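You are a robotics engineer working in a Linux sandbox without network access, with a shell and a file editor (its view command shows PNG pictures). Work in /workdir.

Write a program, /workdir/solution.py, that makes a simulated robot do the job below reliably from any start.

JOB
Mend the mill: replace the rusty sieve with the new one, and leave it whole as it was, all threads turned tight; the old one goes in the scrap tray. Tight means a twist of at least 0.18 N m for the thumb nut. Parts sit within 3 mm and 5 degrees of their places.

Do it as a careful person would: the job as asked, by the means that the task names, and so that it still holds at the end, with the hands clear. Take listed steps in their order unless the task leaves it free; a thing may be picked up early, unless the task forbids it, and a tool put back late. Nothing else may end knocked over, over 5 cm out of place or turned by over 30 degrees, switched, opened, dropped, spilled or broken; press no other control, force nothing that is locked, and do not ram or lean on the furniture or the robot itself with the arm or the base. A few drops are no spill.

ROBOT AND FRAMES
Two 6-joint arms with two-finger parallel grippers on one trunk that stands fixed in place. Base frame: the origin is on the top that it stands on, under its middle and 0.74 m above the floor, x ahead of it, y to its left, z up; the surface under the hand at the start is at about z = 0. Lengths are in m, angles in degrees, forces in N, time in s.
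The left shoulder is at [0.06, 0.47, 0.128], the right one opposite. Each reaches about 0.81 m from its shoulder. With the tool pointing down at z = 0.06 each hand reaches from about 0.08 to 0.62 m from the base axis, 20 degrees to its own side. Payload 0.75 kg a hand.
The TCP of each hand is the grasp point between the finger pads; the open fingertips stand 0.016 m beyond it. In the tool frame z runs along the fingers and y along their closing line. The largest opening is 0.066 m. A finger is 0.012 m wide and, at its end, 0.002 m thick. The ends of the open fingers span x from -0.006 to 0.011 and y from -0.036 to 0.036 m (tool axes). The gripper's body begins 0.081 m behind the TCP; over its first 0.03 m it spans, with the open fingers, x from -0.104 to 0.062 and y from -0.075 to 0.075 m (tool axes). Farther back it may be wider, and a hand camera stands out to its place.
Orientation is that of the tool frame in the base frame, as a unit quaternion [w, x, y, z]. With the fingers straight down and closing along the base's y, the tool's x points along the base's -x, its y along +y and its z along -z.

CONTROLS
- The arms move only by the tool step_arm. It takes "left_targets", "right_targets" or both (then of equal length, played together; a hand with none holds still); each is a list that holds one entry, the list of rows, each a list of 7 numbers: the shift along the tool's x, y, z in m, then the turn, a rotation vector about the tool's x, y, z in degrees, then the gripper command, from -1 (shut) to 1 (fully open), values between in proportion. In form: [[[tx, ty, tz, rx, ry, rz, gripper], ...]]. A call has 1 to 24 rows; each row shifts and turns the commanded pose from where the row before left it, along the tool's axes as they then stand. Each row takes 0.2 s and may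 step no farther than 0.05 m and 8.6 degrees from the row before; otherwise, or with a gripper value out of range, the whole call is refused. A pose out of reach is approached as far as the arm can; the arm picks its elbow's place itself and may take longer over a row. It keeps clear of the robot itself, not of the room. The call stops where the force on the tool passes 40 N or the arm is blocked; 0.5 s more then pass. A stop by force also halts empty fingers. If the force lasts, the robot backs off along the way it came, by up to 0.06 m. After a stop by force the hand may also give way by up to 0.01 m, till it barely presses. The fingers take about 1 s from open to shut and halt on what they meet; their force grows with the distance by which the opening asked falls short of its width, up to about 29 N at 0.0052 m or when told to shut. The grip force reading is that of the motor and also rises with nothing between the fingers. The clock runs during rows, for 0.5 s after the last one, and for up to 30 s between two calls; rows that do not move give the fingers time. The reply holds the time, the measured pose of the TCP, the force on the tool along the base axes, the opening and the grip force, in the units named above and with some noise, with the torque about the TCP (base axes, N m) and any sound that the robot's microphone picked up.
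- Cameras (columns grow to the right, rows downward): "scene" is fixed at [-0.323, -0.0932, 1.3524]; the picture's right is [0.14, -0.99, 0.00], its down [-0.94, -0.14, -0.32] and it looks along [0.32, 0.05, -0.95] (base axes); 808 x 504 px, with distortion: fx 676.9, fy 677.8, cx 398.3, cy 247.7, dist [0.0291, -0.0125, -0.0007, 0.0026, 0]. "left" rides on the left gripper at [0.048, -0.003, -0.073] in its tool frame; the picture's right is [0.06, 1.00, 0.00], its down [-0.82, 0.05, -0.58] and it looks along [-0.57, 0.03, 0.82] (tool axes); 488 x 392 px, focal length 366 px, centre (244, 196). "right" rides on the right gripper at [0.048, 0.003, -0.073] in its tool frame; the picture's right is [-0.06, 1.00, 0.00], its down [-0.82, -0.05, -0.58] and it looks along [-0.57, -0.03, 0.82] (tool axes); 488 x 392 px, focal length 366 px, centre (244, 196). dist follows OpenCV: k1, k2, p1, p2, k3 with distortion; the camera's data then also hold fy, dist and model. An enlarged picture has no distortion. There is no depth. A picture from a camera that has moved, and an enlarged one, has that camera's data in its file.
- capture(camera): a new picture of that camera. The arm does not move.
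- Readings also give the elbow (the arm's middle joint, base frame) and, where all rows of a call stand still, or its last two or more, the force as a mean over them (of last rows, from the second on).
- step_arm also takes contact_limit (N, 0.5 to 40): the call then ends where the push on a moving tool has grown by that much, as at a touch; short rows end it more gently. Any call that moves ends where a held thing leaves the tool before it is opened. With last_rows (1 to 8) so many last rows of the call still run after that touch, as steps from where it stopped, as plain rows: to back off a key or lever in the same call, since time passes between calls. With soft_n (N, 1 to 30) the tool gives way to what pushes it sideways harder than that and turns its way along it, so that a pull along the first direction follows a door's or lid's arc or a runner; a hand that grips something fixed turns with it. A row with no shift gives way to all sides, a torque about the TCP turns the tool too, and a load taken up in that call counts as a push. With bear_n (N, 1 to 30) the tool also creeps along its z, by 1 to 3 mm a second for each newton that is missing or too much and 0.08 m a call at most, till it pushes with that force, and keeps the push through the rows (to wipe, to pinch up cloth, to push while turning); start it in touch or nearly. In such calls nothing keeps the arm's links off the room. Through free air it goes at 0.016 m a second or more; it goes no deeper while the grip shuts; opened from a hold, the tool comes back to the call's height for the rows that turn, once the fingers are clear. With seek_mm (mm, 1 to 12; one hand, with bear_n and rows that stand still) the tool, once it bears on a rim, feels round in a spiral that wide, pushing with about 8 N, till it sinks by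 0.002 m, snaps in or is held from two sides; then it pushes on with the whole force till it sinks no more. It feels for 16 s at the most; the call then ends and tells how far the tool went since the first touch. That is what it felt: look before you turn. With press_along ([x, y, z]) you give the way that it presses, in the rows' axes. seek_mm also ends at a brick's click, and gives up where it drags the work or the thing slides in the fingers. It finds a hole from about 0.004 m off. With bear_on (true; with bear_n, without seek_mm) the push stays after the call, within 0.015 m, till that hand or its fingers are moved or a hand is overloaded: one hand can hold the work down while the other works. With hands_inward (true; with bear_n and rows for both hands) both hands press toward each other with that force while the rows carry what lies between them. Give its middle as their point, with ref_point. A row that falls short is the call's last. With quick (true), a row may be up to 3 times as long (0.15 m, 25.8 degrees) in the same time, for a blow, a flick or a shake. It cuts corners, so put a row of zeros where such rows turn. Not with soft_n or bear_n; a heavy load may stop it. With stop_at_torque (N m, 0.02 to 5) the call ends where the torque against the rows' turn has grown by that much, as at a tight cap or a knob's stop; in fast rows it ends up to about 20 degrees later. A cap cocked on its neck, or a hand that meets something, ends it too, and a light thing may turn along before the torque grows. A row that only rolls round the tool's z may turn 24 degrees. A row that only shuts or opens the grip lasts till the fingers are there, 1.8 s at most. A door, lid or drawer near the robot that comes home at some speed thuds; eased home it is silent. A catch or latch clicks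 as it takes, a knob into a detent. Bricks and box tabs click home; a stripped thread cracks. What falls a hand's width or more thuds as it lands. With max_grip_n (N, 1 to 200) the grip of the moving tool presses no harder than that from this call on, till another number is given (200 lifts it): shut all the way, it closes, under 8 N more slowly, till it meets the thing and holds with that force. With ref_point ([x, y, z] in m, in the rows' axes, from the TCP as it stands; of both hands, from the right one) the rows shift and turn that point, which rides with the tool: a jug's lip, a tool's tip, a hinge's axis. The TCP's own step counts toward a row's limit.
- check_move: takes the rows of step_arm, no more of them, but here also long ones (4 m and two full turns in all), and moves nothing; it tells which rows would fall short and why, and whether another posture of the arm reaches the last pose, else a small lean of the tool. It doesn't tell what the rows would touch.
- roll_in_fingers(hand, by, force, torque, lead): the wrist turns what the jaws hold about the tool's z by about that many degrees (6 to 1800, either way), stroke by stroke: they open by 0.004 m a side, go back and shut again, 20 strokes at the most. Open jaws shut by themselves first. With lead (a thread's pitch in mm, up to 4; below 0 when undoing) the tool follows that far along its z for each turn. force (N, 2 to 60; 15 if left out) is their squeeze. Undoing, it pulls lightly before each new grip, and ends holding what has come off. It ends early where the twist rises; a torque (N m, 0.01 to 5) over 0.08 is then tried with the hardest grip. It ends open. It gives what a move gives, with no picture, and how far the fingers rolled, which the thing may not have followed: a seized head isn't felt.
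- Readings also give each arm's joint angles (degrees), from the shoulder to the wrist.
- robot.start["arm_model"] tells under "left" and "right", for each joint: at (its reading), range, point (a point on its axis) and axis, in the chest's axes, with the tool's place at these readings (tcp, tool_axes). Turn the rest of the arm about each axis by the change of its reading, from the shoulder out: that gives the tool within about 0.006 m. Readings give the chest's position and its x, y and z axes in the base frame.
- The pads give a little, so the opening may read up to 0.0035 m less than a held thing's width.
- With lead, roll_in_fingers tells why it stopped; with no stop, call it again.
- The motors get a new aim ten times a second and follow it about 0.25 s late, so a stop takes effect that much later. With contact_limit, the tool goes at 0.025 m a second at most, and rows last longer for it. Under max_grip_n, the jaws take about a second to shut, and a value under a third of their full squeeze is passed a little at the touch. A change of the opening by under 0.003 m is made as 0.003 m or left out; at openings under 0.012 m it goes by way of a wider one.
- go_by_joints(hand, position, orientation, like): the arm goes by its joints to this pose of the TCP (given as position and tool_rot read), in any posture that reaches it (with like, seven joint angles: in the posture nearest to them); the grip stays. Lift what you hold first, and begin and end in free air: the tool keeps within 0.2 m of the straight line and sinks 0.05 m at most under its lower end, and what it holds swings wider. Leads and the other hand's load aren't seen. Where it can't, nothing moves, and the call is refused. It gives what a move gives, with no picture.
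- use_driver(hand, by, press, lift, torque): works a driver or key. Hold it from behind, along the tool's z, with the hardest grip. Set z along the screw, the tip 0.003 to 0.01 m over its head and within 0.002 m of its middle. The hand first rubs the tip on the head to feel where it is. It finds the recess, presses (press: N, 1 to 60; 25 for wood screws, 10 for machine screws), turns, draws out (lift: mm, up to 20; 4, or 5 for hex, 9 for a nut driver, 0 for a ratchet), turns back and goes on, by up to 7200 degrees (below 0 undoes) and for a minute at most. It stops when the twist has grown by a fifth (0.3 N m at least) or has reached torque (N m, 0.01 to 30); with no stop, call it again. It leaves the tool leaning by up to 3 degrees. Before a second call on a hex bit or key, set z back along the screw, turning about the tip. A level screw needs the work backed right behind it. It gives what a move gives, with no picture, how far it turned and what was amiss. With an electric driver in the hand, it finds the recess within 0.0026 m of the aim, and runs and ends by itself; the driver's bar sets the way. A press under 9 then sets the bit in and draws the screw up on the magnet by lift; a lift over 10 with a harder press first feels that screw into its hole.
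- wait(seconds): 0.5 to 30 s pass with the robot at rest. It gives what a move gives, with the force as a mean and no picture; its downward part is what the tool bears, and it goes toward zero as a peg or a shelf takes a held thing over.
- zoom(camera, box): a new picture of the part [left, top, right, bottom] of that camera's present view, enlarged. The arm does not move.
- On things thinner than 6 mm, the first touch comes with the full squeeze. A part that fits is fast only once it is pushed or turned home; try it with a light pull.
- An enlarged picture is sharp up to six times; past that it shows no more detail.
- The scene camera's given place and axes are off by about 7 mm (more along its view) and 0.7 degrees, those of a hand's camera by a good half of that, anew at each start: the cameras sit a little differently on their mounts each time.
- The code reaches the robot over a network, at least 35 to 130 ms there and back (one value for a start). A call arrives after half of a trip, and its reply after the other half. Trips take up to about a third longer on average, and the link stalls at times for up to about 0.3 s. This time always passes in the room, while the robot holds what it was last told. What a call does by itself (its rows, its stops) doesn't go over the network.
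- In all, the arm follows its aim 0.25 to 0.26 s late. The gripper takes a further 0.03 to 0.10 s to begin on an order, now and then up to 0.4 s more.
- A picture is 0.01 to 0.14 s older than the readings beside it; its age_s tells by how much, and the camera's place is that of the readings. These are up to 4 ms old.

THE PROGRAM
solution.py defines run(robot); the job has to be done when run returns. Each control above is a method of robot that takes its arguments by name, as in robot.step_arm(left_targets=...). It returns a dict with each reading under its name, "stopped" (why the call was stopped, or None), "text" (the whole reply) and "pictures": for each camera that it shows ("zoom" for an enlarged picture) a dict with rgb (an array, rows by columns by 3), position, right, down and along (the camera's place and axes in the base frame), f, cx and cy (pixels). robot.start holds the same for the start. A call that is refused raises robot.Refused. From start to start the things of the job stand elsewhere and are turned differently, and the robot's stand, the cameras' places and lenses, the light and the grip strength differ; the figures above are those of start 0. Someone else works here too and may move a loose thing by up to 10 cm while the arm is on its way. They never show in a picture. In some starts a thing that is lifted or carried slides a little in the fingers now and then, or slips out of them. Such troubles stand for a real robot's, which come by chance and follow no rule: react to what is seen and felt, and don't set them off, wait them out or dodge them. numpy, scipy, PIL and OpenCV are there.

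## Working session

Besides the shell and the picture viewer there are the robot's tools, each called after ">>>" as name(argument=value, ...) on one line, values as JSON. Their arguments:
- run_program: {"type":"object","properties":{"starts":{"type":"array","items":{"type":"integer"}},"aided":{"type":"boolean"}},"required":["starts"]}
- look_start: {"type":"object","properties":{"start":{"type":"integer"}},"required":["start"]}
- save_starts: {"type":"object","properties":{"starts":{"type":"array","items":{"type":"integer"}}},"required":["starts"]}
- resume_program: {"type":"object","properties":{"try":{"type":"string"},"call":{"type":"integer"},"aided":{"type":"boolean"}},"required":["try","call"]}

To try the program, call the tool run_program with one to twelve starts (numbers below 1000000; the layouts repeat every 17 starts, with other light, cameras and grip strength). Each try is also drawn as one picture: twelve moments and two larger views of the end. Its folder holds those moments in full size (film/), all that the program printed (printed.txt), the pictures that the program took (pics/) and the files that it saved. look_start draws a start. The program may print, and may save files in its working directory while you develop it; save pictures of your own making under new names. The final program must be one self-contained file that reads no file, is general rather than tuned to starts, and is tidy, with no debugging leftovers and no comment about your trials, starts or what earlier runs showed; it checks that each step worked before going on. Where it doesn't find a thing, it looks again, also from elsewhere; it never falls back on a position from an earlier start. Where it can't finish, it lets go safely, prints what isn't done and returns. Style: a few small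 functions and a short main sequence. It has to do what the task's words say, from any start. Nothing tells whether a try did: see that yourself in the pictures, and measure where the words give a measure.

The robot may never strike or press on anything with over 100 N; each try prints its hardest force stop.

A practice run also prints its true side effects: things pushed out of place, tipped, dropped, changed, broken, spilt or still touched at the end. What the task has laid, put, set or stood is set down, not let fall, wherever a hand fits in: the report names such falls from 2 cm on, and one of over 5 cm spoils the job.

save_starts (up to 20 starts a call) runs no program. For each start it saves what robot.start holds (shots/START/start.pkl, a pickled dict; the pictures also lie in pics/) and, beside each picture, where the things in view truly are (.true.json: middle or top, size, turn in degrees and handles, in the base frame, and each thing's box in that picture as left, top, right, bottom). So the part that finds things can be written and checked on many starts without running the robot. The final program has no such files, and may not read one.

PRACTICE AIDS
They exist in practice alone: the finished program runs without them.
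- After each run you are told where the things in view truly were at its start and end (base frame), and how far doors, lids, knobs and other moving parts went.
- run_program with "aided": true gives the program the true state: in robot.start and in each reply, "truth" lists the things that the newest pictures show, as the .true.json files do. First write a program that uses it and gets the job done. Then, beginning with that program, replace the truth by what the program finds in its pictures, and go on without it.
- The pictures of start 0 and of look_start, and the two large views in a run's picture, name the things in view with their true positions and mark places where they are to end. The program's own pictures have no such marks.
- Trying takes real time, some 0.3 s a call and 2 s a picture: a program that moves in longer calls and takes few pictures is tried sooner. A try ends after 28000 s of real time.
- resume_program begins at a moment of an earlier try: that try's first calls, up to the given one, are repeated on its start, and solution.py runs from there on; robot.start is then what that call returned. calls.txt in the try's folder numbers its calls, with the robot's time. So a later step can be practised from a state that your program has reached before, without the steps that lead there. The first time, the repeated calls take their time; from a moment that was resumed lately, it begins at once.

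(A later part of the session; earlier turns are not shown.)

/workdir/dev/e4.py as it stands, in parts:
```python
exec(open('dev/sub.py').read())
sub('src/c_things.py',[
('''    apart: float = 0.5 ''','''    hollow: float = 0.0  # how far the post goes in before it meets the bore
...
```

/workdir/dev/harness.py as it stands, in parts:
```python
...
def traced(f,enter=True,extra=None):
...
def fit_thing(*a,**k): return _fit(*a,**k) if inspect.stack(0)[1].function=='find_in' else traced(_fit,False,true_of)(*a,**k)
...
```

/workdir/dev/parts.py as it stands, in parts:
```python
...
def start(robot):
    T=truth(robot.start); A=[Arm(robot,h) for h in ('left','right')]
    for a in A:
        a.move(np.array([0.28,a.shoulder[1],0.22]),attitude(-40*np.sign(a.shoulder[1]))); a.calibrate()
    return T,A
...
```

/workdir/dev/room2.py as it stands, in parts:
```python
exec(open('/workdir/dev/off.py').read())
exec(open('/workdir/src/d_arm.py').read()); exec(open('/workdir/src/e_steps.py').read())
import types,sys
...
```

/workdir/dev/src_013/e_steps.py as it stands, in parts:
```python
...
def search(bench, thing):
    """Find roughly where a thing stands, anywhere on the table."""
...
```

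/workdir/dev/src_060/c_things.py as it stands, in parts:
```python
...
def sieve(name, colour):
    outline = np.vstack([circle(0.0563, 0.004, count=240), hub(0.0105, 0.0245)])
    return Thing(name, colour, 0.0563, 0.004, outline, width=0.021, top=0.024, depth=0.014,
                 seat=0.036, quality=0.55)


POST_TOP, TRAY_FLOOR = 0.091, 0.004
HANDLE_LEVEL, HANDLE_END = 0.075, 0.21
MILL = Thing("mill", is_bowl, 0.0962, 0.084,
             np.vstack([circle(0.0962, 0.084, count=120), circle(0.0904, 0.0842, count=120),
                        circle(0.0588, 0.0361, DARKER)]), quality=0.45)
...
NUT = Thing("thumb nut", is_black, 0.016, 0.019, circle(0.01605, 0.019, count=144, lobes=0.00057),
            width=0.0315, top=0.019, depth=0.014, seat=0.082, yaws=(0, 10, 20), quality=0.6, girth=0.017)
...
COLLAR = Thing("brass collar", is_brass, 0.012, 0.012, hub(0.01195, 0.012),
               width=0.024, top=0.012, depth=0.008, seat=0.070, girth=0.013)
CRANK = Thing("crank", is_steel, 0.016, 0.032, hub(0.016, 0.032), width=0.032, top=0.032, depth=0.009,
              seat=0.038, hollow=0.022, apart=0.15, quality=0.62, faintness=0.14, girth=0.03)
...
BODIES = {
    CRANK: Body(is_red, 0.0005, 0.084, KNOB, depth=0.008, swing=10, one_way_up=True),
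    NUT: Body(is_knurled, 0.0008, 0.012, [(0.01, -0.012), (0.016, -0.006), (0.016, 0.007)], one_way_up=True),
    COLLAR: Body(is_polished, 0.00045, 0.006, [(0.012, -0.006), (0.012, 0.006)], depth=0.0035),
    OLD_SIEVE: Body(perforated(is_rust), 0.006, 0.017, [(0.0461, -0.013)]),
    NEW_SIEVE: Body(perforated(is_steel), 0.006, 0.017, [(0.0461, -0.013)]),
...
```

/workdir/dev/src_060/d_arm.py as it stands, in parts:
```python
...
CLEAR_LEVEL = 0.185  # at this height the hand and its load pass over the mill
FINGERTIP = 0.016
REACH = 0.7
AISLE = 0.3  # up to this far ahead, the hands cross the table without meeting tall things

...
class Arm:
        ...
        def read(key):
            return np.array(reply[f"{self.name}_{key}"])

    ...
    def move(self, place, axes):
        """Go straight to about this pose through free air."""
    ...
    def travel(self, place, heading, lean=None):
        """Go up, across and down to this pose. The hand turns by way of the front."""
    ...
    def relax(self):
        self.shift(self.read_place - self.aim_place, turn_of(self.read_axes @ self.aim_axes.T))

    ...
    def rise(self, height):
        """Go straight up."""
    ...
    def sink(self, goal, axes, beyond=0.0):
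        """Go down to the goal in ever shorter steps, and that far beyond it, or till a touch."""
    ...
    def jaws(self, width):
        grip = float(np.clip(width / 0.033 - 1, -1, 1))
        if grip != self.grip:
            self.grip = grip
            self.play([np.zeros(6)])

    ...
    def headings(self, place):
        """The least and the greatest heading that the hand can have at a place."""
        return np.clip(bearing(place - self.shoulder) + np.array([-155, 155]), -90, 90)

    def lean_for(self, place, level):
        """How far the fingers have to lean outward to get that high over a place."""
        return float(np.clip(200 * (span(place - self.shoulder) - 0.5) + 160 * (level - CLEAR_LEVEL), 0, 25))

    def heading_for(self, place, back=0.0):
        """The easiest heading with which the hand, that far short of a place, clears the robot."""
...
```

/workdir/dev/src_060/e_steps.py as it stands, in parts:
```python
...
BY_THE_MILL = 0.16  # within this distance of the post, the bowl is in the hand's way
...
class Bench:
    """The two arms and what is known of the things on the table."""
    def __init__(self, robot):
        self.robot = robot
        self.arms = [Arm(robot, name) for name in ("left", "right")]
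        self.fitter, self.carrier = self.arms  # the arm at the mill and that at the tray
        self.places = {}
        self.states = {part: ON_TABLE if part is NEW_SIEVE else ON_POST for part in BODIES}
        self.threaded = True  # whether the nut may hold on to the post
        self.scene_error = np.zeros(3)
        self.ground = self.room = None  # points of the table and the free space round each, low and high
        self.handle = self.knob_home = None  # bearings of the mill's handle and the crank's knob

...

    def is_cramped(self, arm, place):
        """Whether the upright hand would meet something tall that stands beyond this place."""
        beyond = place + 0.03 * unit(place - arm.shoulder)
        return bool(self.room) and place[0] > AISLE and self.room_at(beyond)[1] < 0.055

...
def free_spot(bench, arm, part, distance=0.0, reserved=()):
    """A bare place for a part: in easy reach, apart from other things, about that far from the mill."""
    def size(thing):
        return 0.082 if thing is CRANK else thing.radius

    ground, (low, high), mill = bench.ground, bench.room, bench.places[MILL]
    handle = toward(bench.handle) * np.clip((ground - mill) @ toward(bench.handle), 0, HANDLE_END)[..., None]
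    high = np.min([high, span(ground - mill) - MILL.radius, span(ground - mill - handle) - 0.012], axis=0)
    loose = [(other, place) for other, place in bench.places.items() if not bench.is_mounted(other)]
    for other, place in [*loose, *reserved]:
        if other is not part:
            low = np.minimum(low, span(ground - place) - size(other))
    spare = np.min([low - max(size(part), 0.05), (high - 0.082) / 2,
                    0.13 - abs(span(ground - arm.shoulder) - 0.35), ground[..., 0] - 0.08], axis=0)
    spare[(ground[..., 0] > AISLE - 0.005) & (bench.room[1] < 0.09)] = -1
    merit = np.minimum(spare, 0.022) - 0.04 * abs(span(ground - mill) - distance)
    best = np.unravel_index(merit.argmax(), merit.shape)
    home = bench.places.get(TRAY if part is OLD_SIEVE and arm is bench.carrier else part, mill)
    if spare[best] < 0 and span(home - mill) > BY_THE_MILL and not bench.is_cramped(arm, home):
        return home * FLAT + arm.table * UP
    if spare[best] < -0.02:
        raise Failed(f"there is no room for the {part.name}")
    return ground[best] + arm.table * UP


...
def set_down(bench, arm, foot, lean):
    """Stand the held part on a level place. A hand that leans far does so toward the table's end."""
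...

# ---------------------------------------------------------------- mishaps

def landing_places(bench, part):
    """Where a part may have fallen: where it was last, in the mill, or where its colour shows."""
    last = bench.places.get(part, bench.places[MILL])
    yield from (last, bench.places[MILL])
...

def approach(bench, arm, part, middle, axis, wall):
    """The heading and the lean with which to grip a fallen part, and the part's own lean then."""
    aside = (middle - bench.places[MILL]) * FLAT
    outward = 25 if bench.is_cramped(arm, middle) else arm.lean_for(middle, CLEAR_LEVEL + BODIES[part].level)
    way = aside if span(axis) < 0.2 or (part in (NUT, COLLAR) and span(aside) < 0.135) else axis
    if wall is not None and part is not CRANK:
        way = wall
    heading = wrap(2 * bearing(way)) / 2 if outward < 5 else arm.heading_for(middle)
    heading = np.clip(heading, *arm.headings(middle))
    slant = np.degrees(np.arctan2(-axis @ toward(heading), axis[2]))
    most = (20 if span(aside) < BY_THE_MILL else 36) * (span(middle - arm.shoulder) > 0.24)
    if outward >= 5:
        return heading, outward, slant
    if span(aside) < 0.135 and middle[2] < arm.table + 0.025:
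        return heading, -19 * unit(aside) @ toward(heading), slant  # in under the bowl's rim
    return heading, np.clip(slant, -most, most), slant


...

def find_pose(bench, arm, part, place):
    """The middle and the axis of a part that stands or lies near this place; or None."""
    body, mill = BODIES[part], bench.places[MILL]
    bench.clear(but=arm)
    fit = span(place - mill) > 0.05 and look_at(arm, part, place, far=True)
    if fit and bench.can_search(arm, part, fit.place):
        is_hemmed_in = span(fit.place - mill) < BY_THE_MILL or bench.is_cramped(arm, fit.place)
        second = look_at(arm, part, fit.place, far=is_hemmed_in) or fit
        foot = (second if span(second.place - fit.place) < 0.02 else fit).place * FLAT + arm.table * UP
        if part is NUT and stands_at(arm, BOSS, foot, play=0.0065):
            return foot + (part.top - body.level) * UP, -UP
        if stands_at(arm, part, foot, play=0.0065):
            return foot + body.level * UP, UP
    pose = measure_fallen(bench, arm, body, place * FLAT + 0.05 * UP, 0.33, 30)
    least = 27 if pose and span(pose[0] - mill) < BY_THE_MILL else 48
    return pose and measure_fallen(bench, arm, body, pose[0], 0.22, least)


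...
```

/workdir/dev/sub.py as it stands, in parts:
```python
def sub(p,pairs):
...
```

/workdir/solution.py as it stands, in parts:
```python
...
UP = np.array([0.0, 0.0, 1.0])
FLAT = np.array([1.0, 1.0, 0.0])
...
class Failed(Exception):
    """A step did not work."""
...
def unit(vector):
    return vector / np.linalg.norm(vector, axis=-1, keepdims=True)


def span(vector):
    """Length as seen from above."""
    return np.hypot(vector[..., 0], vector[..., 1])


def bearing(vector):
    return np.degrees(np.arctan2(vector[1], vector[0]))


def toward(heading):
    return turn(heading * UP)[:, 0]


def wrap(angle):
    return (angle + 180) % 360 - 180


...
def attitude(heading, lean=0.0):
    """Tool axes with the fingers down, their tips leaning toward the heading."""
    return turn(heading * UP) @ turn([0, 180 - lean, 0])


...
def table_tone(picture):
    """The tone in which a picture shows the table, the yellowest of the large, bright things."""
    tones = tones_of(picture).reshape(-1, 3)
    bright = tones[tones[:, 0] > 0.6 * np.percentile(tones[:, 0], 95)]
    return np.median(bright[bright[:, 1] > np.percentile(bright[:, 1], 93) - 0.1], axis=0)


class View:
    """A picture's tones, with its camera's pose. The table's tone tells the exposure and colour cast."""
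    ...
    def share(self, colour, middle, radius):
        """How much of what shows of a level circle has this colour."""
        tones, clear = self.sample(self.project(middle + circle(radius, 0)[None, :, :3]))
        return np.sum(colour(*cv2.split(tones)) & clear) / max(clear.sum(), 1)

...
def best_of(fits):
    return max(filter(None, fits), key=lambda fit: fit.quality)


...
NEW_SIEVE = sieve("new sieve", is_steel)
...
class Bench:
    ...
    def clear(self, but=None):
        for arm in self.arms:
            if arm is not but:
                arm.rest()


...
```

View /workdir/runs/061_start224/film.png

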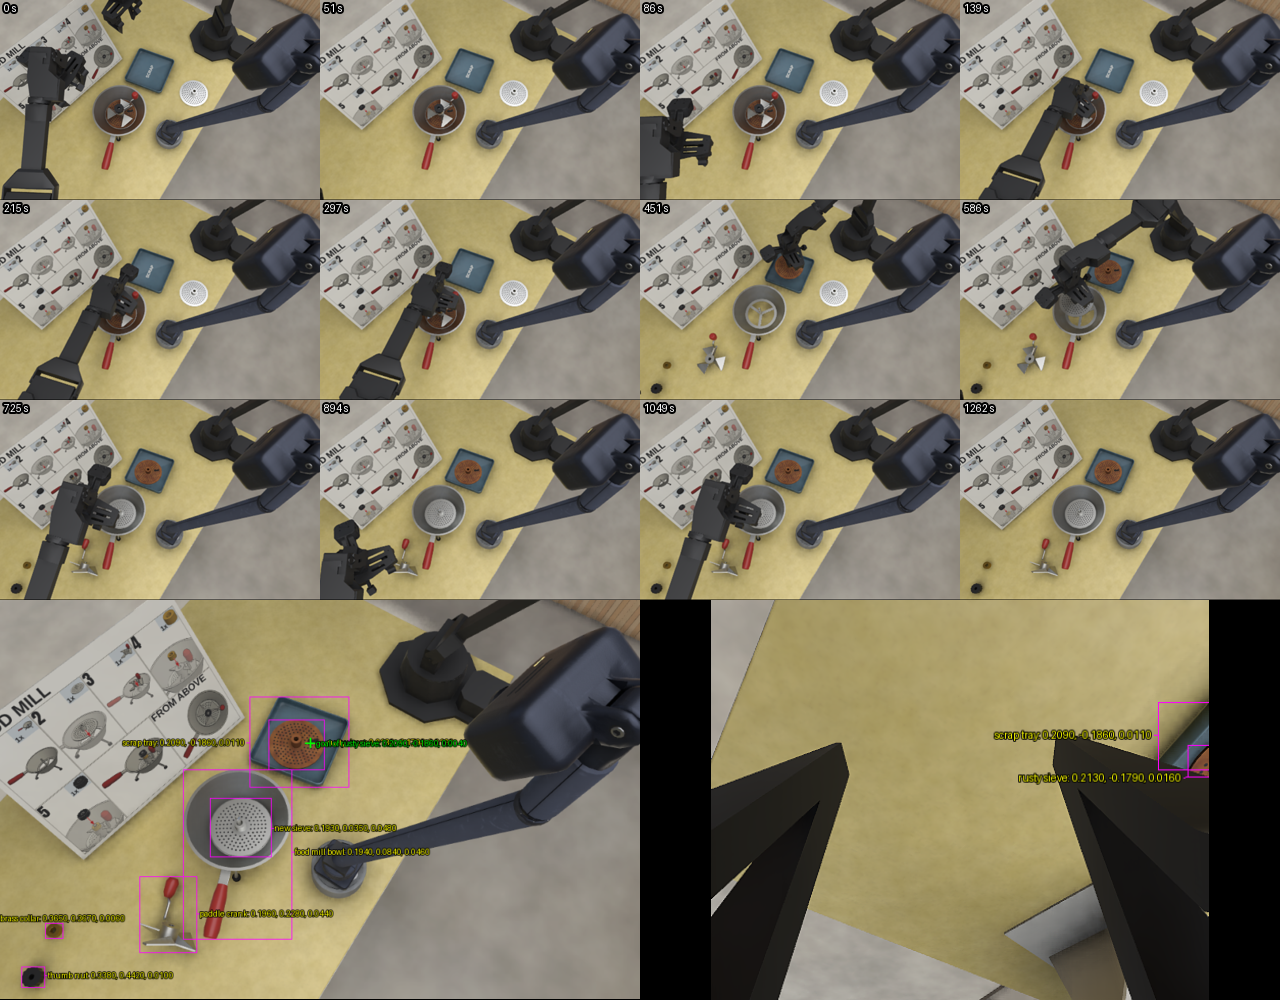

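```bash
cd /workdir && sed -n 84,126p dev/harness.py; cat > /tmp/t.py <<'EOF'
import json,sys,glob; sys.path.insert(0,'/workdir'); sys.dont_write_bytecode=True
from solution import *
np.set_printoptions(precision=4,suppress=True)
def pic(n):
    d=json.load(open(f'runs/061_start224/pics/{n}.json')); d['rgb']=cv2.imread(f'runs/061_start224/pics/{n}.png')[:,:,::-1].copy(); return d
tone=np.median([table_tone(pic(f.split('/')[-1][:-4])) for f in sorted(glob.glob('runs/061_start224/pics/0[0-2]?_right.png'))],axis=0); print(tone)
for n in ('533_right','611_right'):
    v=View(pic(n),tone)
    dark=cv2.morphologyEx(np.uint8(v.tones[...,0]<50),cv2.MORPH_OPEN,np.ones((21,21))); v.clear[cv2.dilate(dark,np.ones((9,9)))>0]=0
    f=best_of(fit_thing(v,NEW_SIEVE,np.array([.193+dx,.035+dy,.036+dz]),rise=.005,lean=3) for dx in(-.012,0,.012) for dy in (-.012,0,.012) for dz in (-.008,0,.008))
    print(n,f.place,f.quality,f.seen,v.share(is_steel,f.place+.004*UP,.7*.0563))
mill=np.array([.193,.035,0]); middle=np.array([.235,.175,.012])
for lean in (-20,-10,-5,0):
    ax=attitude(-68,lean); tcp=middle-ax@[.0025,0,.008]; nose=tcp+ax@[-.104,0,-.081]; print(lean,nose,span(nose-mill))
EOF
python3 /tmp/t.py
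```

```text
    if A.shape[1]>8: STATE['res']=np.std(A@r[0]-b),A.shape[0],(A@r[0]-b)[-8:-3]
    return r
np.linalg.lstsq=lstsq
survey=wrapped(survey,None,lambda b,a:say('SURVEY',a.name,np.degrees(a.offsets),'res %.2f n %d %s'%STATE['res']))
PEEK=0
DROP=dict(left=None,open=0,done=set(),width=0)
_pick=pick
def pick(bench,arm,part):
    key=part.name,bench.is_mounted(part); DROP['left']=None
    if key not in DROP['done'] and RNG.random()<CHANCE.get(key,0):
        DROP.update(left=RNG.uniform(*RANGE),arm=arm,out=key[1],mill=bench.places[MILL]); say('PLAN DROP',key,DROP['left'])
    DROP['done'].add(key)
    return _pick(bench,arm,part)
def inject(k):
    arm=DROP.get('arm')
    if not arm or not arm.held or arm.name+'_targets' not in k: return
    p,R=arm.aim_place,arm.aim_axes
    for row in k[arm.name+'_targets'][0]:
        if DROP['left'] is not None:
            p,R=p+R@row[:3],R@turn(row[3:6]); d=span(p-DROP['mill'])
            if (d>DROP['left']-0.02 if DROP['out'] else d<DROP['left']+0.02): DROP.update(left=None,open=1); say('INJECTED DROP',arm.held.name,'%.3f'%d)
        if DROP['open']: row[6]=(arm.held_width+0.01)/0.033-1
DEG={}; DEGRADE=[]
def degrade(c,p):
    d=DEG[c]; im=p['rgb'].astype(np.float32); y,r=d.get('y',0),d.get('r',0)
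    if d.get('blur'): im=cv2.GaussianBlur(im,(0,0),d['blur'])
    im=(im+12)*d.get('g',1)*np.exp(np.array([r,0,-y])-(r-y)/3)-12+np.random.normal(0,d.get('n',0),im.shape)
    p['rgb']=np.uint8(np.clip(np.round(im),0,255))
class Spy:
    def __init__(s,robot):
        s.r=robot; s.start=robot.start; s.Refused=robot.Refused
        if DEGRADE:
            g=np.random.default_rng(SEED+int(abs(robot.start['left_position'][1])*1e4))
            for c in ('scene','left','right'): DEG[c]=DEGRADE[g.integers(len(DEGRADE))]; degrade(c,s.start['pictures'][c])
            DEG['zoom']=DEG['scene']; print('DEGRADE',DEG['scene'],DEG['left'],DEG['right'])
    def __getattr__(s,n):
        def call(**k):
            if n=='step_arm': inject(k)
            r=getattr(s.r,n)(**k); STATE['n']+=1
            if DROP['open']:
                DROP['open']=0; r=s.r.step_arm(**{DROP['arm'].name+'_targets':[[[0]*6+[-1]]]}); STATE['n']+=1
            STATE['t']=r.get('time_s',STATE['t'])
            for c,p in (r.get('pictures') or {}).items():
[150.085    0.3811   0.0818]
533_right [0.2057 0.0274 0.0365] 0.5714285714285714 0.6189024390243902 0.7666666666666667
611_right [0.2062 0.0266 0.0369] 0.5931372549019608 0.6219512195121951 0.7666666666666667
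-20 [0.2839 0.054  0.0592] 0.09285445672470288
-10 [0.2801 0.0634 0.0812] 0.09160110382854367
-5 [0.2776 0.0694 0.0914] 0.09138691138494134
0 [0.2749 0.0763 0.101 ] 0.09169982574420273
```

```bash
cd /workdir && sed -n 1,83p dev/harness.py | cut -c1-260; grep -h "sieve" runs/056_start1*/printed.txt | grep " q " | head -24 | cut -c1-200
```

```text
# ======== harness
import pickle, traceback, functools, inspect
np.set_printoptions(precision=1, suppress=True, linewidth=250)
LOG=[]; STATE=dict(t=0,n=0,depth=0,truth=None,tag='')
def fmt(x):
    if isinstance(x,Thing): return x.name
    if isinstance(x,Arm): return x.name
    if isinstance(x,(Bench,View)) or callable(x): return ''
    if isinstance(x,Fit): return 'Fit(%s tilt %.1f q %.2f seen %.2f)'%(x.place*1e3,tilt(x.axes),x.quality,x.seen)
    if isinstance(x,np.ndarray): return str(x*1e3) if x.shape==(3,) else ''
    if isinstance(x,Body): return [k.name for k,b in BODIES.items() if b is x][0]
    if isinstance(x,tuple): return ' '.join(map(fmt,x))
    if isinstance(x,float): return '%.4g'%x
    return str(x)
def say(*a): print('%6.1f #%d'%(STATE['t'],STATE['n']),'. '*STATE['depth']+' '.join(str(x) for x in a if str(x)))
def traced(f,enter=True,extra=None):
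    @functools.wraps(f)
    def g(*a,**k):
        head=f.__name__+' '+' '.join(s for s in map(fmt,a) if s); old=STATE['tag']
        if enter: say('>',head); STATE['tag']=head
        STATE['depth']+=1
        try: r=f(*a,**k)
        except Failed as e:
            if not getattr(e,'told',0): e.told=1; say('FAILED',e)
            raise
        finally: STATE['depth']-=1; STATE['tag']=old
        if r is not None or not enter or extra: say('<',head,'=',fmt(r),extra(r,*a) if extra else '')
        return r
    return g
TN={'mill':'food mill bowl','crank':'paddle crank'}
def true_of(r,view,thing,*a):
    LOG[-1].setdefault('fits',[]).append((thing.name,r and (r.place,r.axes,r.quality)))
    t={t['name']:t for t in STATE['truth'] or []}.get(TN.get(thing.name,thing.name))
    return 'pic %d'%(len(LOG)-1)+(' true %s yaw %s tilt %s'%(np.int32(np.round(np.r_[t['centre'][:2],t['foot_top_z'][0]]*1e3)),t['yaw'],t['tilt']) if t else '')
for _n in 'locate survey mill_stands handle_bearing knob_bearing pick set_down slip_on unscrew tighten get_ready free_spot stands_at take_apart scrap_sieve tray_wall put_on fit_crank fit_nut back_off retrieve measure_fallen stand_up aim_crank map_room'.split()
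    if _n in globals(): globals()[_n]=traced(globals()[_n])
meet_nut=traced(meet_nut,False)
STEPS=[(n,globals().get(f.__name__,f),*r) for n,f,*r in STEPS]
check_hold=(lambda f:lambda arm:(lambda old,r:say('hold',old*1e3,'->',arm.held_place*1e3,'w',arm.width,'tilt',turn_of(arm.axes@arm.held_axes@turn(-bearing((arm.axes@arm.held_axes)[:,0])*UP))) or r)(arm.held_place,f(arm)))(check_hold)
_fit=fit_thing
def fit_thing(*a,**k): return _fit(*a,**k) if inspect.stack(0)[1].function=='find_in' else traced(_fit,False,true_of)(*a,**k)
find_in=traced(find_in,False,true_of)
Arm.find_camera=traced(Arm.find_camera,False,lambda r,a:fmt(a.camera-a.camera_given))
H=[]
_creep=Arm.creep
def creep(s,goal,*a,**k):
    r=_creep(s,goal,*a,**k); H.append('%.1f,%.1f,%.1f|%.0f,%.0f'%(*((s.place-goal)*1e3),(s.read_place[2]-s.aim_place[2])*1e3,s.push)); return r
Arm.creep=creep
def hist(*a):
    s=' '.join(H); H.clear(); return s
Arm.sink=traced(Arm.sink,False,hist); Arm.rise=traced(Arm.rise,False,hist)
Arm.roll=traced(Arm.roll,False,lambda r,a,*x:'twist %.2f push %.0f w %.4f'%(a.twist,a.push,a.width))
_look=Arm.look
def look(s,*a,**k):
    v=_look(s,*a,**k); LOG[-1].update(h=s.name,eye=v.eye,axes=v.axes,p=s.place,R=s.axes,w=float(s.width),surveyed=s.surveyed); return v
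Arm.look=look
_mf=measure_fallen
def measure_fallen(bench,arm,body,place,*a):
    r=_mf(bench,arm,body,place,*a); th=[k for k,b in BODIES.items() if b is body][0]
    for e in LOG[-4:]: e['body']=(th.name,r,place)
    t=[t for e in LOG[-4:] for t in e['truth'] or [] if t['name']==TN.get(th.name,th.name)]
    say('  pics',len(LOG)-4,'..',t and {k:t[-1][k] for k in ('centre','yaw','tilt')})
    return r
DEBUG=dict(on=0,b=None)
def peek(arm,tag):
    if DEBUG['on'] and PEEK:
        old,STATE['tag']=STATE['tag'],tag; arm.look(); DEBUG['b'].scene(square(arm.place*[1.1,1.1,0]+[.03,0,0],0.17)); STATE['tag']=old
        t=[t for e in LOG[-2:] for t in e['truth'] or [] if t['name']==TN.get(DEBUG['on'].name,DEBUG['on'].name)]
        say('  peek',tag,len(LOG)-2,'w',arm.width,t and {k:t[-1][k] for k in ('centre','yaw','tilt')})
def wrapped(f,before=None,after=None):
    def g(*a,**k):
        before and before(*a); r=f(*a,**k); after and after(*a); return r
    return g
stand_up=wrapped(stand_up,lambda b,a,p,*x:DEBUG.update(on=p,b=b),lambda *a:DEBUG.update(on=0))
Arm.rise=wrapped(Arm.rise,lambda a,*x:peek(a,'prerise'))
Arm.sink=wrapped(Arm.sink,lambda a,*x:a.held and peek(a,'presink'),lambda a,*x:a.held and peek(a,'sunk'))
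set_down=wrapped(set_down,lambda b,a,*x:peek(a,'lifted'))
back_off=wrapped(back_off,lambda b:DEBUG.update(on=0))
_ls=np.linalg.lstsq
def lstsq(A,b,**k):
    r=_ls(A,b,**k)
  54.8 #47 . . < find_in new sieve 0 = Fit([  72.  -211.7   -6.4] tilt 1.1 q 0.86 seen 1.00) pic 21 true [  73 -208    0] yaw -76.0 tilt 0
  58.8 #49 . . < find_in new sieve -0.0006329 = Fit([  74.7 -208.8   -1.9] tilt 0.8 q 0.88 seen 1.00) pic 22 true [  73 -208    0] yaw -76.0 tilt 0
  61.3 #52 . . < find_in new sieve -0.0006329 = Fit([  76.1 -208.8   -1.3] tilt 0.5 q 0.84 seen 1.00) pic 23 true [  73 -208    0] yaw -76.0 tilt 0
 469.9 #402 . . < fit_thing rusty sieve [175.3  14.4  35.3] = Fit([176.1  13.9  36.5] tilt 0.5 q 0.83 seen 0.61) pic 73 true [173  13  36] yaw -87.0 tilt 0
 512.4 #438 . . < find_in rusty sieve -0.0006329 = Fit([ 243.3 -249.4    4.8] tilt 0.1 q 0.92 seen 1.00) pic 75 true [ 242 -250    4] yaw -108.0 tilt 0
 515.3 #441 . . < find_in rusty sieve -0.0006329 = Fit([ 245.3 -249.7    4.8] tilt 0.2 q 0.88 seen 1.00) pic 76 true [ 242 -250    4] yaw -108.0 tilt 0
 529.0 #453 . . . < find_in new sieve -0.0006329 = Fit([  74.8 -208.9   -1.9] tilt 0.8 q 0.90 seen 1.00) pic 80 true [  73 -208    0] yaw -76.0 tilt 0
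 531.6 #456 . . . < find_in new sieve -0.0006329 = Fit([  75.8 -208.8   -1.3] tilt 0.5 q 0.83 seen 1.00) pic 81 true [  73 -208    0] yaw -76.0 tilt 0
 537.4 #461 . . < fit_thing new sieve [  75.9 -208.8   -1.3] = Fit([  77.3 -208.1   -1.2] tilt 0.3 q 0.95 seen 0.61) pic 82 true [  73 -208    0] yaw -76.0 tilt 0
 551.9 #473 . . < fit_thing new sieve [176.6  16.9 130.3] = Fit([176.6  16.3 130.7] tilt 0.4 q 0.84 seen 0.46) pic 83 true [173  15 130] yaw -81.0 tilt 1
 551.9 #473 . . < fit_thing new sieve [176.6  16.9 125.3] = Fit([176.6  16.3 130.7] tilt 0.4 q 0.84 seen 0.46) pic 83 true [173  15 130] yaw -81.0 tilt 1
 551.9 #473 . . < fit_thing new sieve [176.6  16.9 120.3] = Fit([174.8  18.6 122.4] tilt 6.4 q 0.33 seen 0.48) pic 83 true [173  15 130] yaw -81.0 tilt 1
 579.3 #501 . . < fit_thing new sieve [176.2  13.8  35.4] = Fit([176.6  14.7  36.3] tilt 0.2 q 0.71 seen 0.60) pic 85 true [173  14  36] yaw -82.0 tilt 0
  58.6 #52 . . < find_in new sieve 0 = Fit([  19.6 -199.1    5.4] tilt 0.5 q 0.78 seen 1.00) pic 25 true [  18 -193    0] yaw -113.0 tilt 0
  63.2 #55 . . < find_in new sieve -0.0003908 = Fit([  21.8 -196.9   -1.7] tilt 0.2 q 0.84 seen 1.00) pic 26 true [  18 -193    0] yaw -113.0 tilt 0
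  66.0 #58 . . < find_in new sieve -0.0003908 = Fit([  22.5 -196.3   -1.4] tilt 0.3 q 0.80 seen 1.00) pic 27 true [  18 -193    0] yaw -113.0 tilt 0
 493.0 #425 . . < fit_thing rusty sieve [209.2  65.1  35.9] = Fit([210.1  65.4  35.9] tilt 0.1 q 0.76 seen 0.59) pic 73 true [204  68  36] yaw -79.0 tilt 0
 535.1 #461 . . < find_in rusty sieve -0.0003908 = Fit([ 201.  -271.8    3.6] tilt 0.1 q 0.88 seen 1.00) pic 75 true [ 199 -268    4] yaw -100.0 tilt 0
 537.4 #464 . . < find_in rusty sieve -0.0003908 = Fit([ 202.2 -272.1    3.2] tilt 0.0 q 0.87 seen 1.00) pic 76 true [ 199 -268    4] yaw -100.0 tilt 0
 551.4 #476 . . . < find_in new sieve -0.0003908 = Fit([  21.8 -196.7   -1.7] tilt 0.2 q 0.82 seen 1.00) pic 80 true [  18 -193    0] yaw -113.0 tilt 0
 554.4 #479 . . . < find_in new sieve -0.0003908 = Fit([  22.6 -196.2   -1.5] tilt 0.3 q 0.81 seen 1.00) pic 81 true [  18 -193    0] yaw -113.0 tilt 0
 560.0 #484 . . < fit_thing new sieve [  22.6 -196.2   -1.5] = Fit([  19.5 -195.7   -1.3] tilt 0.1 q 0.08 seen 0.59) pic 82 true [  21 -248    0] yaw -113.0 tilt 0
 575.5 #496 . . < fit_thing new sieve [209.3  66.1  35.9] = Fit([206.9  71.9  45.3] tilt 0.1 q 0.80 seen 1.00) pic 84 true [  24 -288    0] yaw -112.0 tilt 0
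 584.1 #501 . < find_in new sieve -0.0003908 = Fit([  26.9 -290.8   -1.4] tilt 0.4 q 0.86 seen 0.84) pic 85 true [  24 -288    0] yaw -112.0 tilt 0
```

```bash
cd /workdir && cat > /tmp/q.py <<'EOF'
import re,glob,numpy as np,collections
np.set_printoptions(precision=2,suppress=True,linewidth=200)
D=collections.defaultdict(list)
for f in glob.glob('runs/0[45]?_start*/printed.txt'):
    for l in open(f):
        m=re.search(r'< fit_thing (\w+ ?\w*) \[(.*?)\].*= Fit\(\[(.*?)\] tilt (\S+) q (\S+) seen (\S+)\) pic \d+ true \[(.*?)\]',l)
        if not m or m[1].strip()=='mill': continue
        g,p,t=(np.array(m[k].split(),float) for k in (2,3,7)); q=float(m[5]); seen=float(m[6])
        right=np.hypot(*(g-t)[:2])<11 and abs(g[2]-t[2])<3
        wrong=np.hypot(*(g-t)[:2])>20 or abs(g[2]-t[2])>9
        if right or wrong: D[m[1].strip(),'held' if g[2]>95 else 'stand','right' if right else 'wrong'].append(q)
for k in sorted(D): v=np.sort(D[k]); print(k,len(v),v[:6],np.percentile(v,[10,50,90]),v[-3:])
EOF
python3 /tmp/q.py
```

```text
('brass collar', 'held', 'right') 121 [0.7  0.73 0.73 0.73 0.74 0.76] [0.8  0.85 0.93] [0.97 0.98 1.  ]
('brass collar', 'held', 'wrong') 37 [0.41 0.41 0.44 0.44 0.46 0.46] [0.45 0.52 0.62] [0.69 0.69 0.7 ]
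('brass collar', 'stand', 'right') 522 [0.17 0.2  0.43 0.44 0.67 0.67] [0.82 0.89 0.94] [1. 1. 1.]
('brass collar', 'stand', 'wrong') 51 [0.   0.   0.   0.   0.   0.15] [0.15 0.34 0.49] [0.51 0.51 0.55]
('crank', 'held', 'right') 29 [0.73 0.75 0.78 0.78 0.78 0.78] [0.78 0.87 0.92] [0.94 0.94 0.95]
('crank', 'held', 'wrong') 76 [0.24 0.28 0.29 0.29 0.29 0.3 ] [0.3  0.37 0.86] [0.92 0.96 0.98]
('crank', 'stand', 'right') 76 [0.09 0.15 0.44 0.68 0.68 0.69] [0.71 0.84 0.92] [0.95 0.95 0.98]
('crank', 'stand', 'wrong') 146 [0.   0.2  0.26 0.31 0.33 0.36] [0.45 0.78 0.9 ] [0.93 0.94 0.95]
('new sieve', 'held', 'right') 125 [0.53 0.67 0.69 0.71 0.71 0.73] [0.75 0.83 0.87] [0.89 0.9  0.93]
('new sieve', 'held', 'wrong') 30 [0.16 0.19 0.22 0.24 0.26 0.26] [0.24 0.29 0.4 ] [0.41 0.5  0.52]
('new sieve', 'stand', 'right') 275 [0.55 0.58 0.58 0.6  0.6  0.6 ] [0.66 0.8  0.92] [0.96 0.97 0.98]
('new sieve', 'stand', 'wrong') 39 [0.04 0.05 0.08 0.1  0.11 0.13] [0.11 0.77 0.79] [0.8 0.8 0.8]
('rusty sieve', 'held', 'right') 1 [0.8] [0.8 0.8 0.8] [0.8]
('rusty sieve', 'held', 'wrong') 1 [0.32] [0.32 0.32 0.32] [0.32]
('rusty sieve', 'stand', 'right') 165 [0.7  0.71 0.74 0.74 0.74 0.75] [0.77 0.81 0.85] [0.89 0.89 0.89]
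('rusty sieve', 'stand', 'wrong') 36 [0.61 0.76 0.76 0.76 0.76 0.77] [0.76 0.78 0.79] [0.79 0.79 0.79]
('thumb nut', 'held', 'right') 127 [0.75 0.82 0.82 0.83 0.84 0.84] [0.85 0.93 0.99] [1. 1. 1.]
('thumb nut', 'held', 'wrong') 46 [0.46 0.46 0.46 0.47 0.47 0.48] [0.47 0.54 0.68] [0.78 0.94 0.97]
('thumb nut', 'stand', 'right') 3836 [0.19 0.28 0.28 0.28 0.32 0.32] [0.78 0.88 0.94] [1. 1. 1.]
('thumb nut', 'stand', 'wrong') 237 [0. 0. 0. 0. 0. 0.] [0.   0.49 0.56] [0.61 0.61 1.  ]
```

```bash
cd /workdir && cat > /tmp/e.py <<'EOF'
exec(open('dev/sub.py').read())
sub('src/c_things.py', [("seat=0.036, quality=0.55)", "seat=0.036, quality=0.55, faintness=0.12)")])
sub('src/d_arm.py', [("AISLE = 0.3  #", """GRIPPER = np.vstack([np.linspace([-0.104, 0, -0.081], [0.062, 0, -0.081], 16),
                     np.linspace([0, -0.06, -0.081], [0, 0.06, -0.081], 12)])  # its underside, in the tool frame
AISLE = 0.3  #""".replace("  # its underside, in the tool frame", "").replace("GRIPPER = np.vstack([", "GRIPPER_UNDERSIDE = np.vstack([").replace("\n                     np", "\n                               np"))])
sub('src/e_steps.py', [
("        self.scene_error = np.zeros(3)\n", "        self.misses = 0  # grips in a row that have missed a fallen part\n        self.scene_error = np.zeros(3)\n"),
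("    def is_cramped(self, arm, place):", '''    def off_mill(self, points):
        """How far these points are from the mill's bowl and handle, as seen from above."""
        aside, way = points - self.places[MILL], toward(self.handle)
        handle = way * np.clip(aside @ way, 0, HANDLE_END)[..., None]
        return np.minimum(span(aside) - MILL.radius, span(aside - handle) - 0.012)

    def is_cramped(self, arm, place):'''),
(("    handle = toward(bench.handle) * np.clip((ground", "    loose = "), "    high = np.minimum(high, bench.off_mill(ground))\n"),
(("def approach(", "def find_pose("), '''def pinch_point(part):
    """Where the middle of a fallen part is to be in the tool frame."""
    return np.array([0.0025, 0, FINGERTIP - BODIES[part].depth])


def clear_lean(bench, part, middle, heading, wanted):
    """As much of the wanted lean as keeps the gripper off the mill."""
    for lean in np.linspace(wanted, 0, 12):
        points = middle + (GRIPPER_UNDERSIDE - pinch_point(part)) @ attitude(heading, lean).T
        if np.all((bench.off_mill(points) > 0.025) | (points[:, 2] > POST_TOP + 0.002)):
            return lean
    return 0.0


def approach(bench, arm, part, middle, axis, wall):
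    """The heading and the lean with which to grip a fallen part, and the part's own lean then."""
    aside = (middle - bench.places[MILL]) * FLAT
    outward = 25 if bench.is_cramped(arm, middle) else arm.lean_for(middle, CLEAR_LEVEL + BODIES[part].level)
    way = aside if span(axis) < 0.2 or (part in (NUT, COLLAR) and span(aside) < 0.135) else axis
    if wall is not None and part is not CRANK:
        way = wall
    veer, most = APPROACHES[bench.misses % len(APPROACHES)]
    heading = wrap(2 * bearing(way)) / 2 if outward < 5 else arm.heading_for(middle)
    heading = np.clip(heading + veer, *arm.headings(middle))
    slant = np.degrees(np.arctan2(-axis @ toward(heading), axis[2]))
    most = min(most, 20 if span(aside) < BY_THE_MILL else 90) * (span(middle - arm.shoulder) > 0.24)
    if outward >= 5:
        return heading, outward, slant
    if span(aside) < 0.135 and middle[2] < arm.table + 0.025:
        return heading, -19 * unit(aside) @ toward(heading), slant  # in under the bowl's rim
    return heading, clear_lean(bench, part, middle, heading, np.clip(slant, -most, most)), slant


def stand_up(bench, arm, part, middle, axis, wall):
    """Grip a fallen part across its axis, swing it upright and stand it on the table."""
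    body, spot = BODIES[part], free_spot(bench, arm, part, 0.35)
    heading, lean, slant = approach(bench, arm, part, middle, axis, wall)
    last_lean = np.clip(lean - slant, -body.swing, body.swing)
    pinch, axes = pinch_point(part), attitude(heading, lean)
    width, is_by_wall = 2 * max(body.profile)[0], wall is not None
    arm.jaws(width + 0.004 if is_by_wall and part is CRANK else part.width + 0.018)
    arm.travel(middle - axes @ pinch + 0.06 * UP, heading, lean)
    arm.sink(middle - axes @ pinch, axes)
    arm.relax()
    arm.jaws(0)
    if arm.width < 0.008 or (is_by_wall and arm.width > width + 0.0015):
        bench.misses += 1
        raise Failed(f"the fingers missed the {part.name}")
    bench.misses, arm.held, arm.held_width = 0, part, arm.width
    arm.held_place = pinch - body.level * attitude(0, last_lean)[2]
    arm.rise(0.03)
    for place in (middle, spot):
        arm.move(place * FLAT + (CLEAR_LEVEL + body.level) * UP, axes)
    set_down(bench, arm, spot, last_lean)


'''),
("# ---------------------------------------------------------------- mishaps\n", """# ---------------------------------------------------------------- mishaps

APPROACHES = [(0, 36), (0, 0), (20, 0), (-20, 0)]  # to a fallen part: the turn aside and the greatest lean

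"""),
])
sub('dev/harness.py', [("meet_nut=traced(meet_nut,False)", "meet_nut=traced(meet_nut,False); approach=traced(approach,False)")])
EOF
python3 /tmp/e.py; awk 'length>110' src/*.py; sed -n 1,10p src/d_arm.py; sh dev/build.sh final; cat > /tmp/t.py <<'EOF'
import sys,pickle; sys.path.insert(0,'/workdir'); sys.dont_write_bytecode=True
from solution import *
np.set_printoptions(precision=3,suppress=True)
class R: start=pickle.load(open('shots/0/start.pkl','rb'))
b=Bench(R); b.places[MILL]=np.array([.193,.035,0]); b.handle=88.
for m,ax in (([.235,.175,.012],[.3,-.8,-.3]),([.26,.24,.012],[.3,-.8,-.3]),([.3,.3,.012],[.3,-.8,-.3]),([.27,.22,.012],[-1,0,0]),([.27,.22,.012],[1,0,0]),([.235,.175,.012],[-.3,.8,-.3]),([.22,.08,.06],[.3,-.8,.3])):
    for b.misses in (0,1,2): print(m,ax,b.misses,np.array(approach(b,b.arms[0],CRANK,np.array(m),unit(np.array(ax,float)),None)))
print(b.off_mill(np.zeros((4,5,3))).shape)
EOF
python3 /tmp/t.py; sh dev/build.sh "CHANCE={('crank',True):1,('thumb nut',True):.3,('brass collar',True):.3}; RANGE=(0.15,0.26); SEED=61; LASTSTEP=1; MAXTRIES=5; MAXPICS=200"
```

```text
# ---------------------------------------------------------------- arms

CLEAR_LEVEL = 0.185  # at this height the hand and its load pass over the mill
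FINGERTIP = 0.016
REACH = 0.7
GRIPPER_UNDERSIDE = np.vstack([np.linspace([-0.104, 0, -0.081], [0.062, 0, -0.081], 16),
                               np.linspace([0, -0.06, -0.081], [0, 0.06, -0.081], 12)])
AISLE = 0.3  # up to this far ahead, the hands cross the table without meeting tall things


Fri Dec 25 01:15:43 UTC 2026
[0.235, 0.175, 0.012] [0.3, -0.8, -0.3] 0 [ -69.444   -3.636 -109.347]
[0.235, 0.175, 0.012] [0.3, -0.8, -0.3] 1 [ -69.444    0.    -109.347]
[0.235, 0.175, 0.012] [0.3, -0.8, -0.3] 2 [ -49.444    0.    -110.489]
[0.26, 0.24, 0.012] [0.3, -0.8, -0.3] 0 [ -69.444  -22.909 -109.347]
[0.26, 0.24, 0.012] [0.3, -0.8, -0.3] 1 [ -69.444    0.    -109.347]
[0.26, 0.24, 0.012] [0.3, -0.8, -0.3] 2 [ -49.444    0.    -110.489]
[0.3, 0.3, 0.012] [0.3, -0.8, -0.3] 0 [ -69.444  -36.    -109.347]
[0.3, 0.3, 0.012] [0.3, -0.8, -0.3] 1 [ -69.444    0.    -109.347]
[0.3, 0.3, 0.012] [0.3, -0.8, -0.3] 2 [ -49.444    0.    -110.489]
[0.27, 0.22, 0.012] [-1, 0, 0] 0 [ 0.     6.545 90.   ]
[0.27, 0.22, 0.012] [-1, 0, 0] 1 [ 0.  0. 90.]
[0.27, 0.22, 0.012] [-1, 0, 0] 2 [20.  0. 90.]
[0.27, 0.22, 0.012] [1, 0, 0] 0 [  0. -36. -90.]
[0.27, 0.22, 0.012] [1, 0, 0] 1 [  0.   0. -90.]
[0.27, 0.22, 0.012] [1, 0, 0] 2 [ 20.   0. -90.]
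[0.235, 0.175, 0.012] [-0.3, 0.8, -0.3] 0 [-69.444   5.455 109.347]
[0.235, 0.175, 0.012] [-0.3, 0.8, -0.3] 1 [-69.444   0.    109.347]
[0.235, 0.175, 0.012] [-0.3, 0.8, -0.3] 2 [-49.444   0.    110.489]
[0.22, 0.08, 0.06] [0.3, -0.8, 0.3] 0 [-69.444 -20.    -70.653]
[0.22, 0.08, 0.06] [0.3, -0.8, 0.3] 1 [-69.444   0.    -70.653]
[0.22, 0.08, 0.06] [0.3, -0.8, 0.3] 2 [-49.444   0.    -69.511]
(4, 5)
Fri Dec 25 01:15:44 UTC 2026
```

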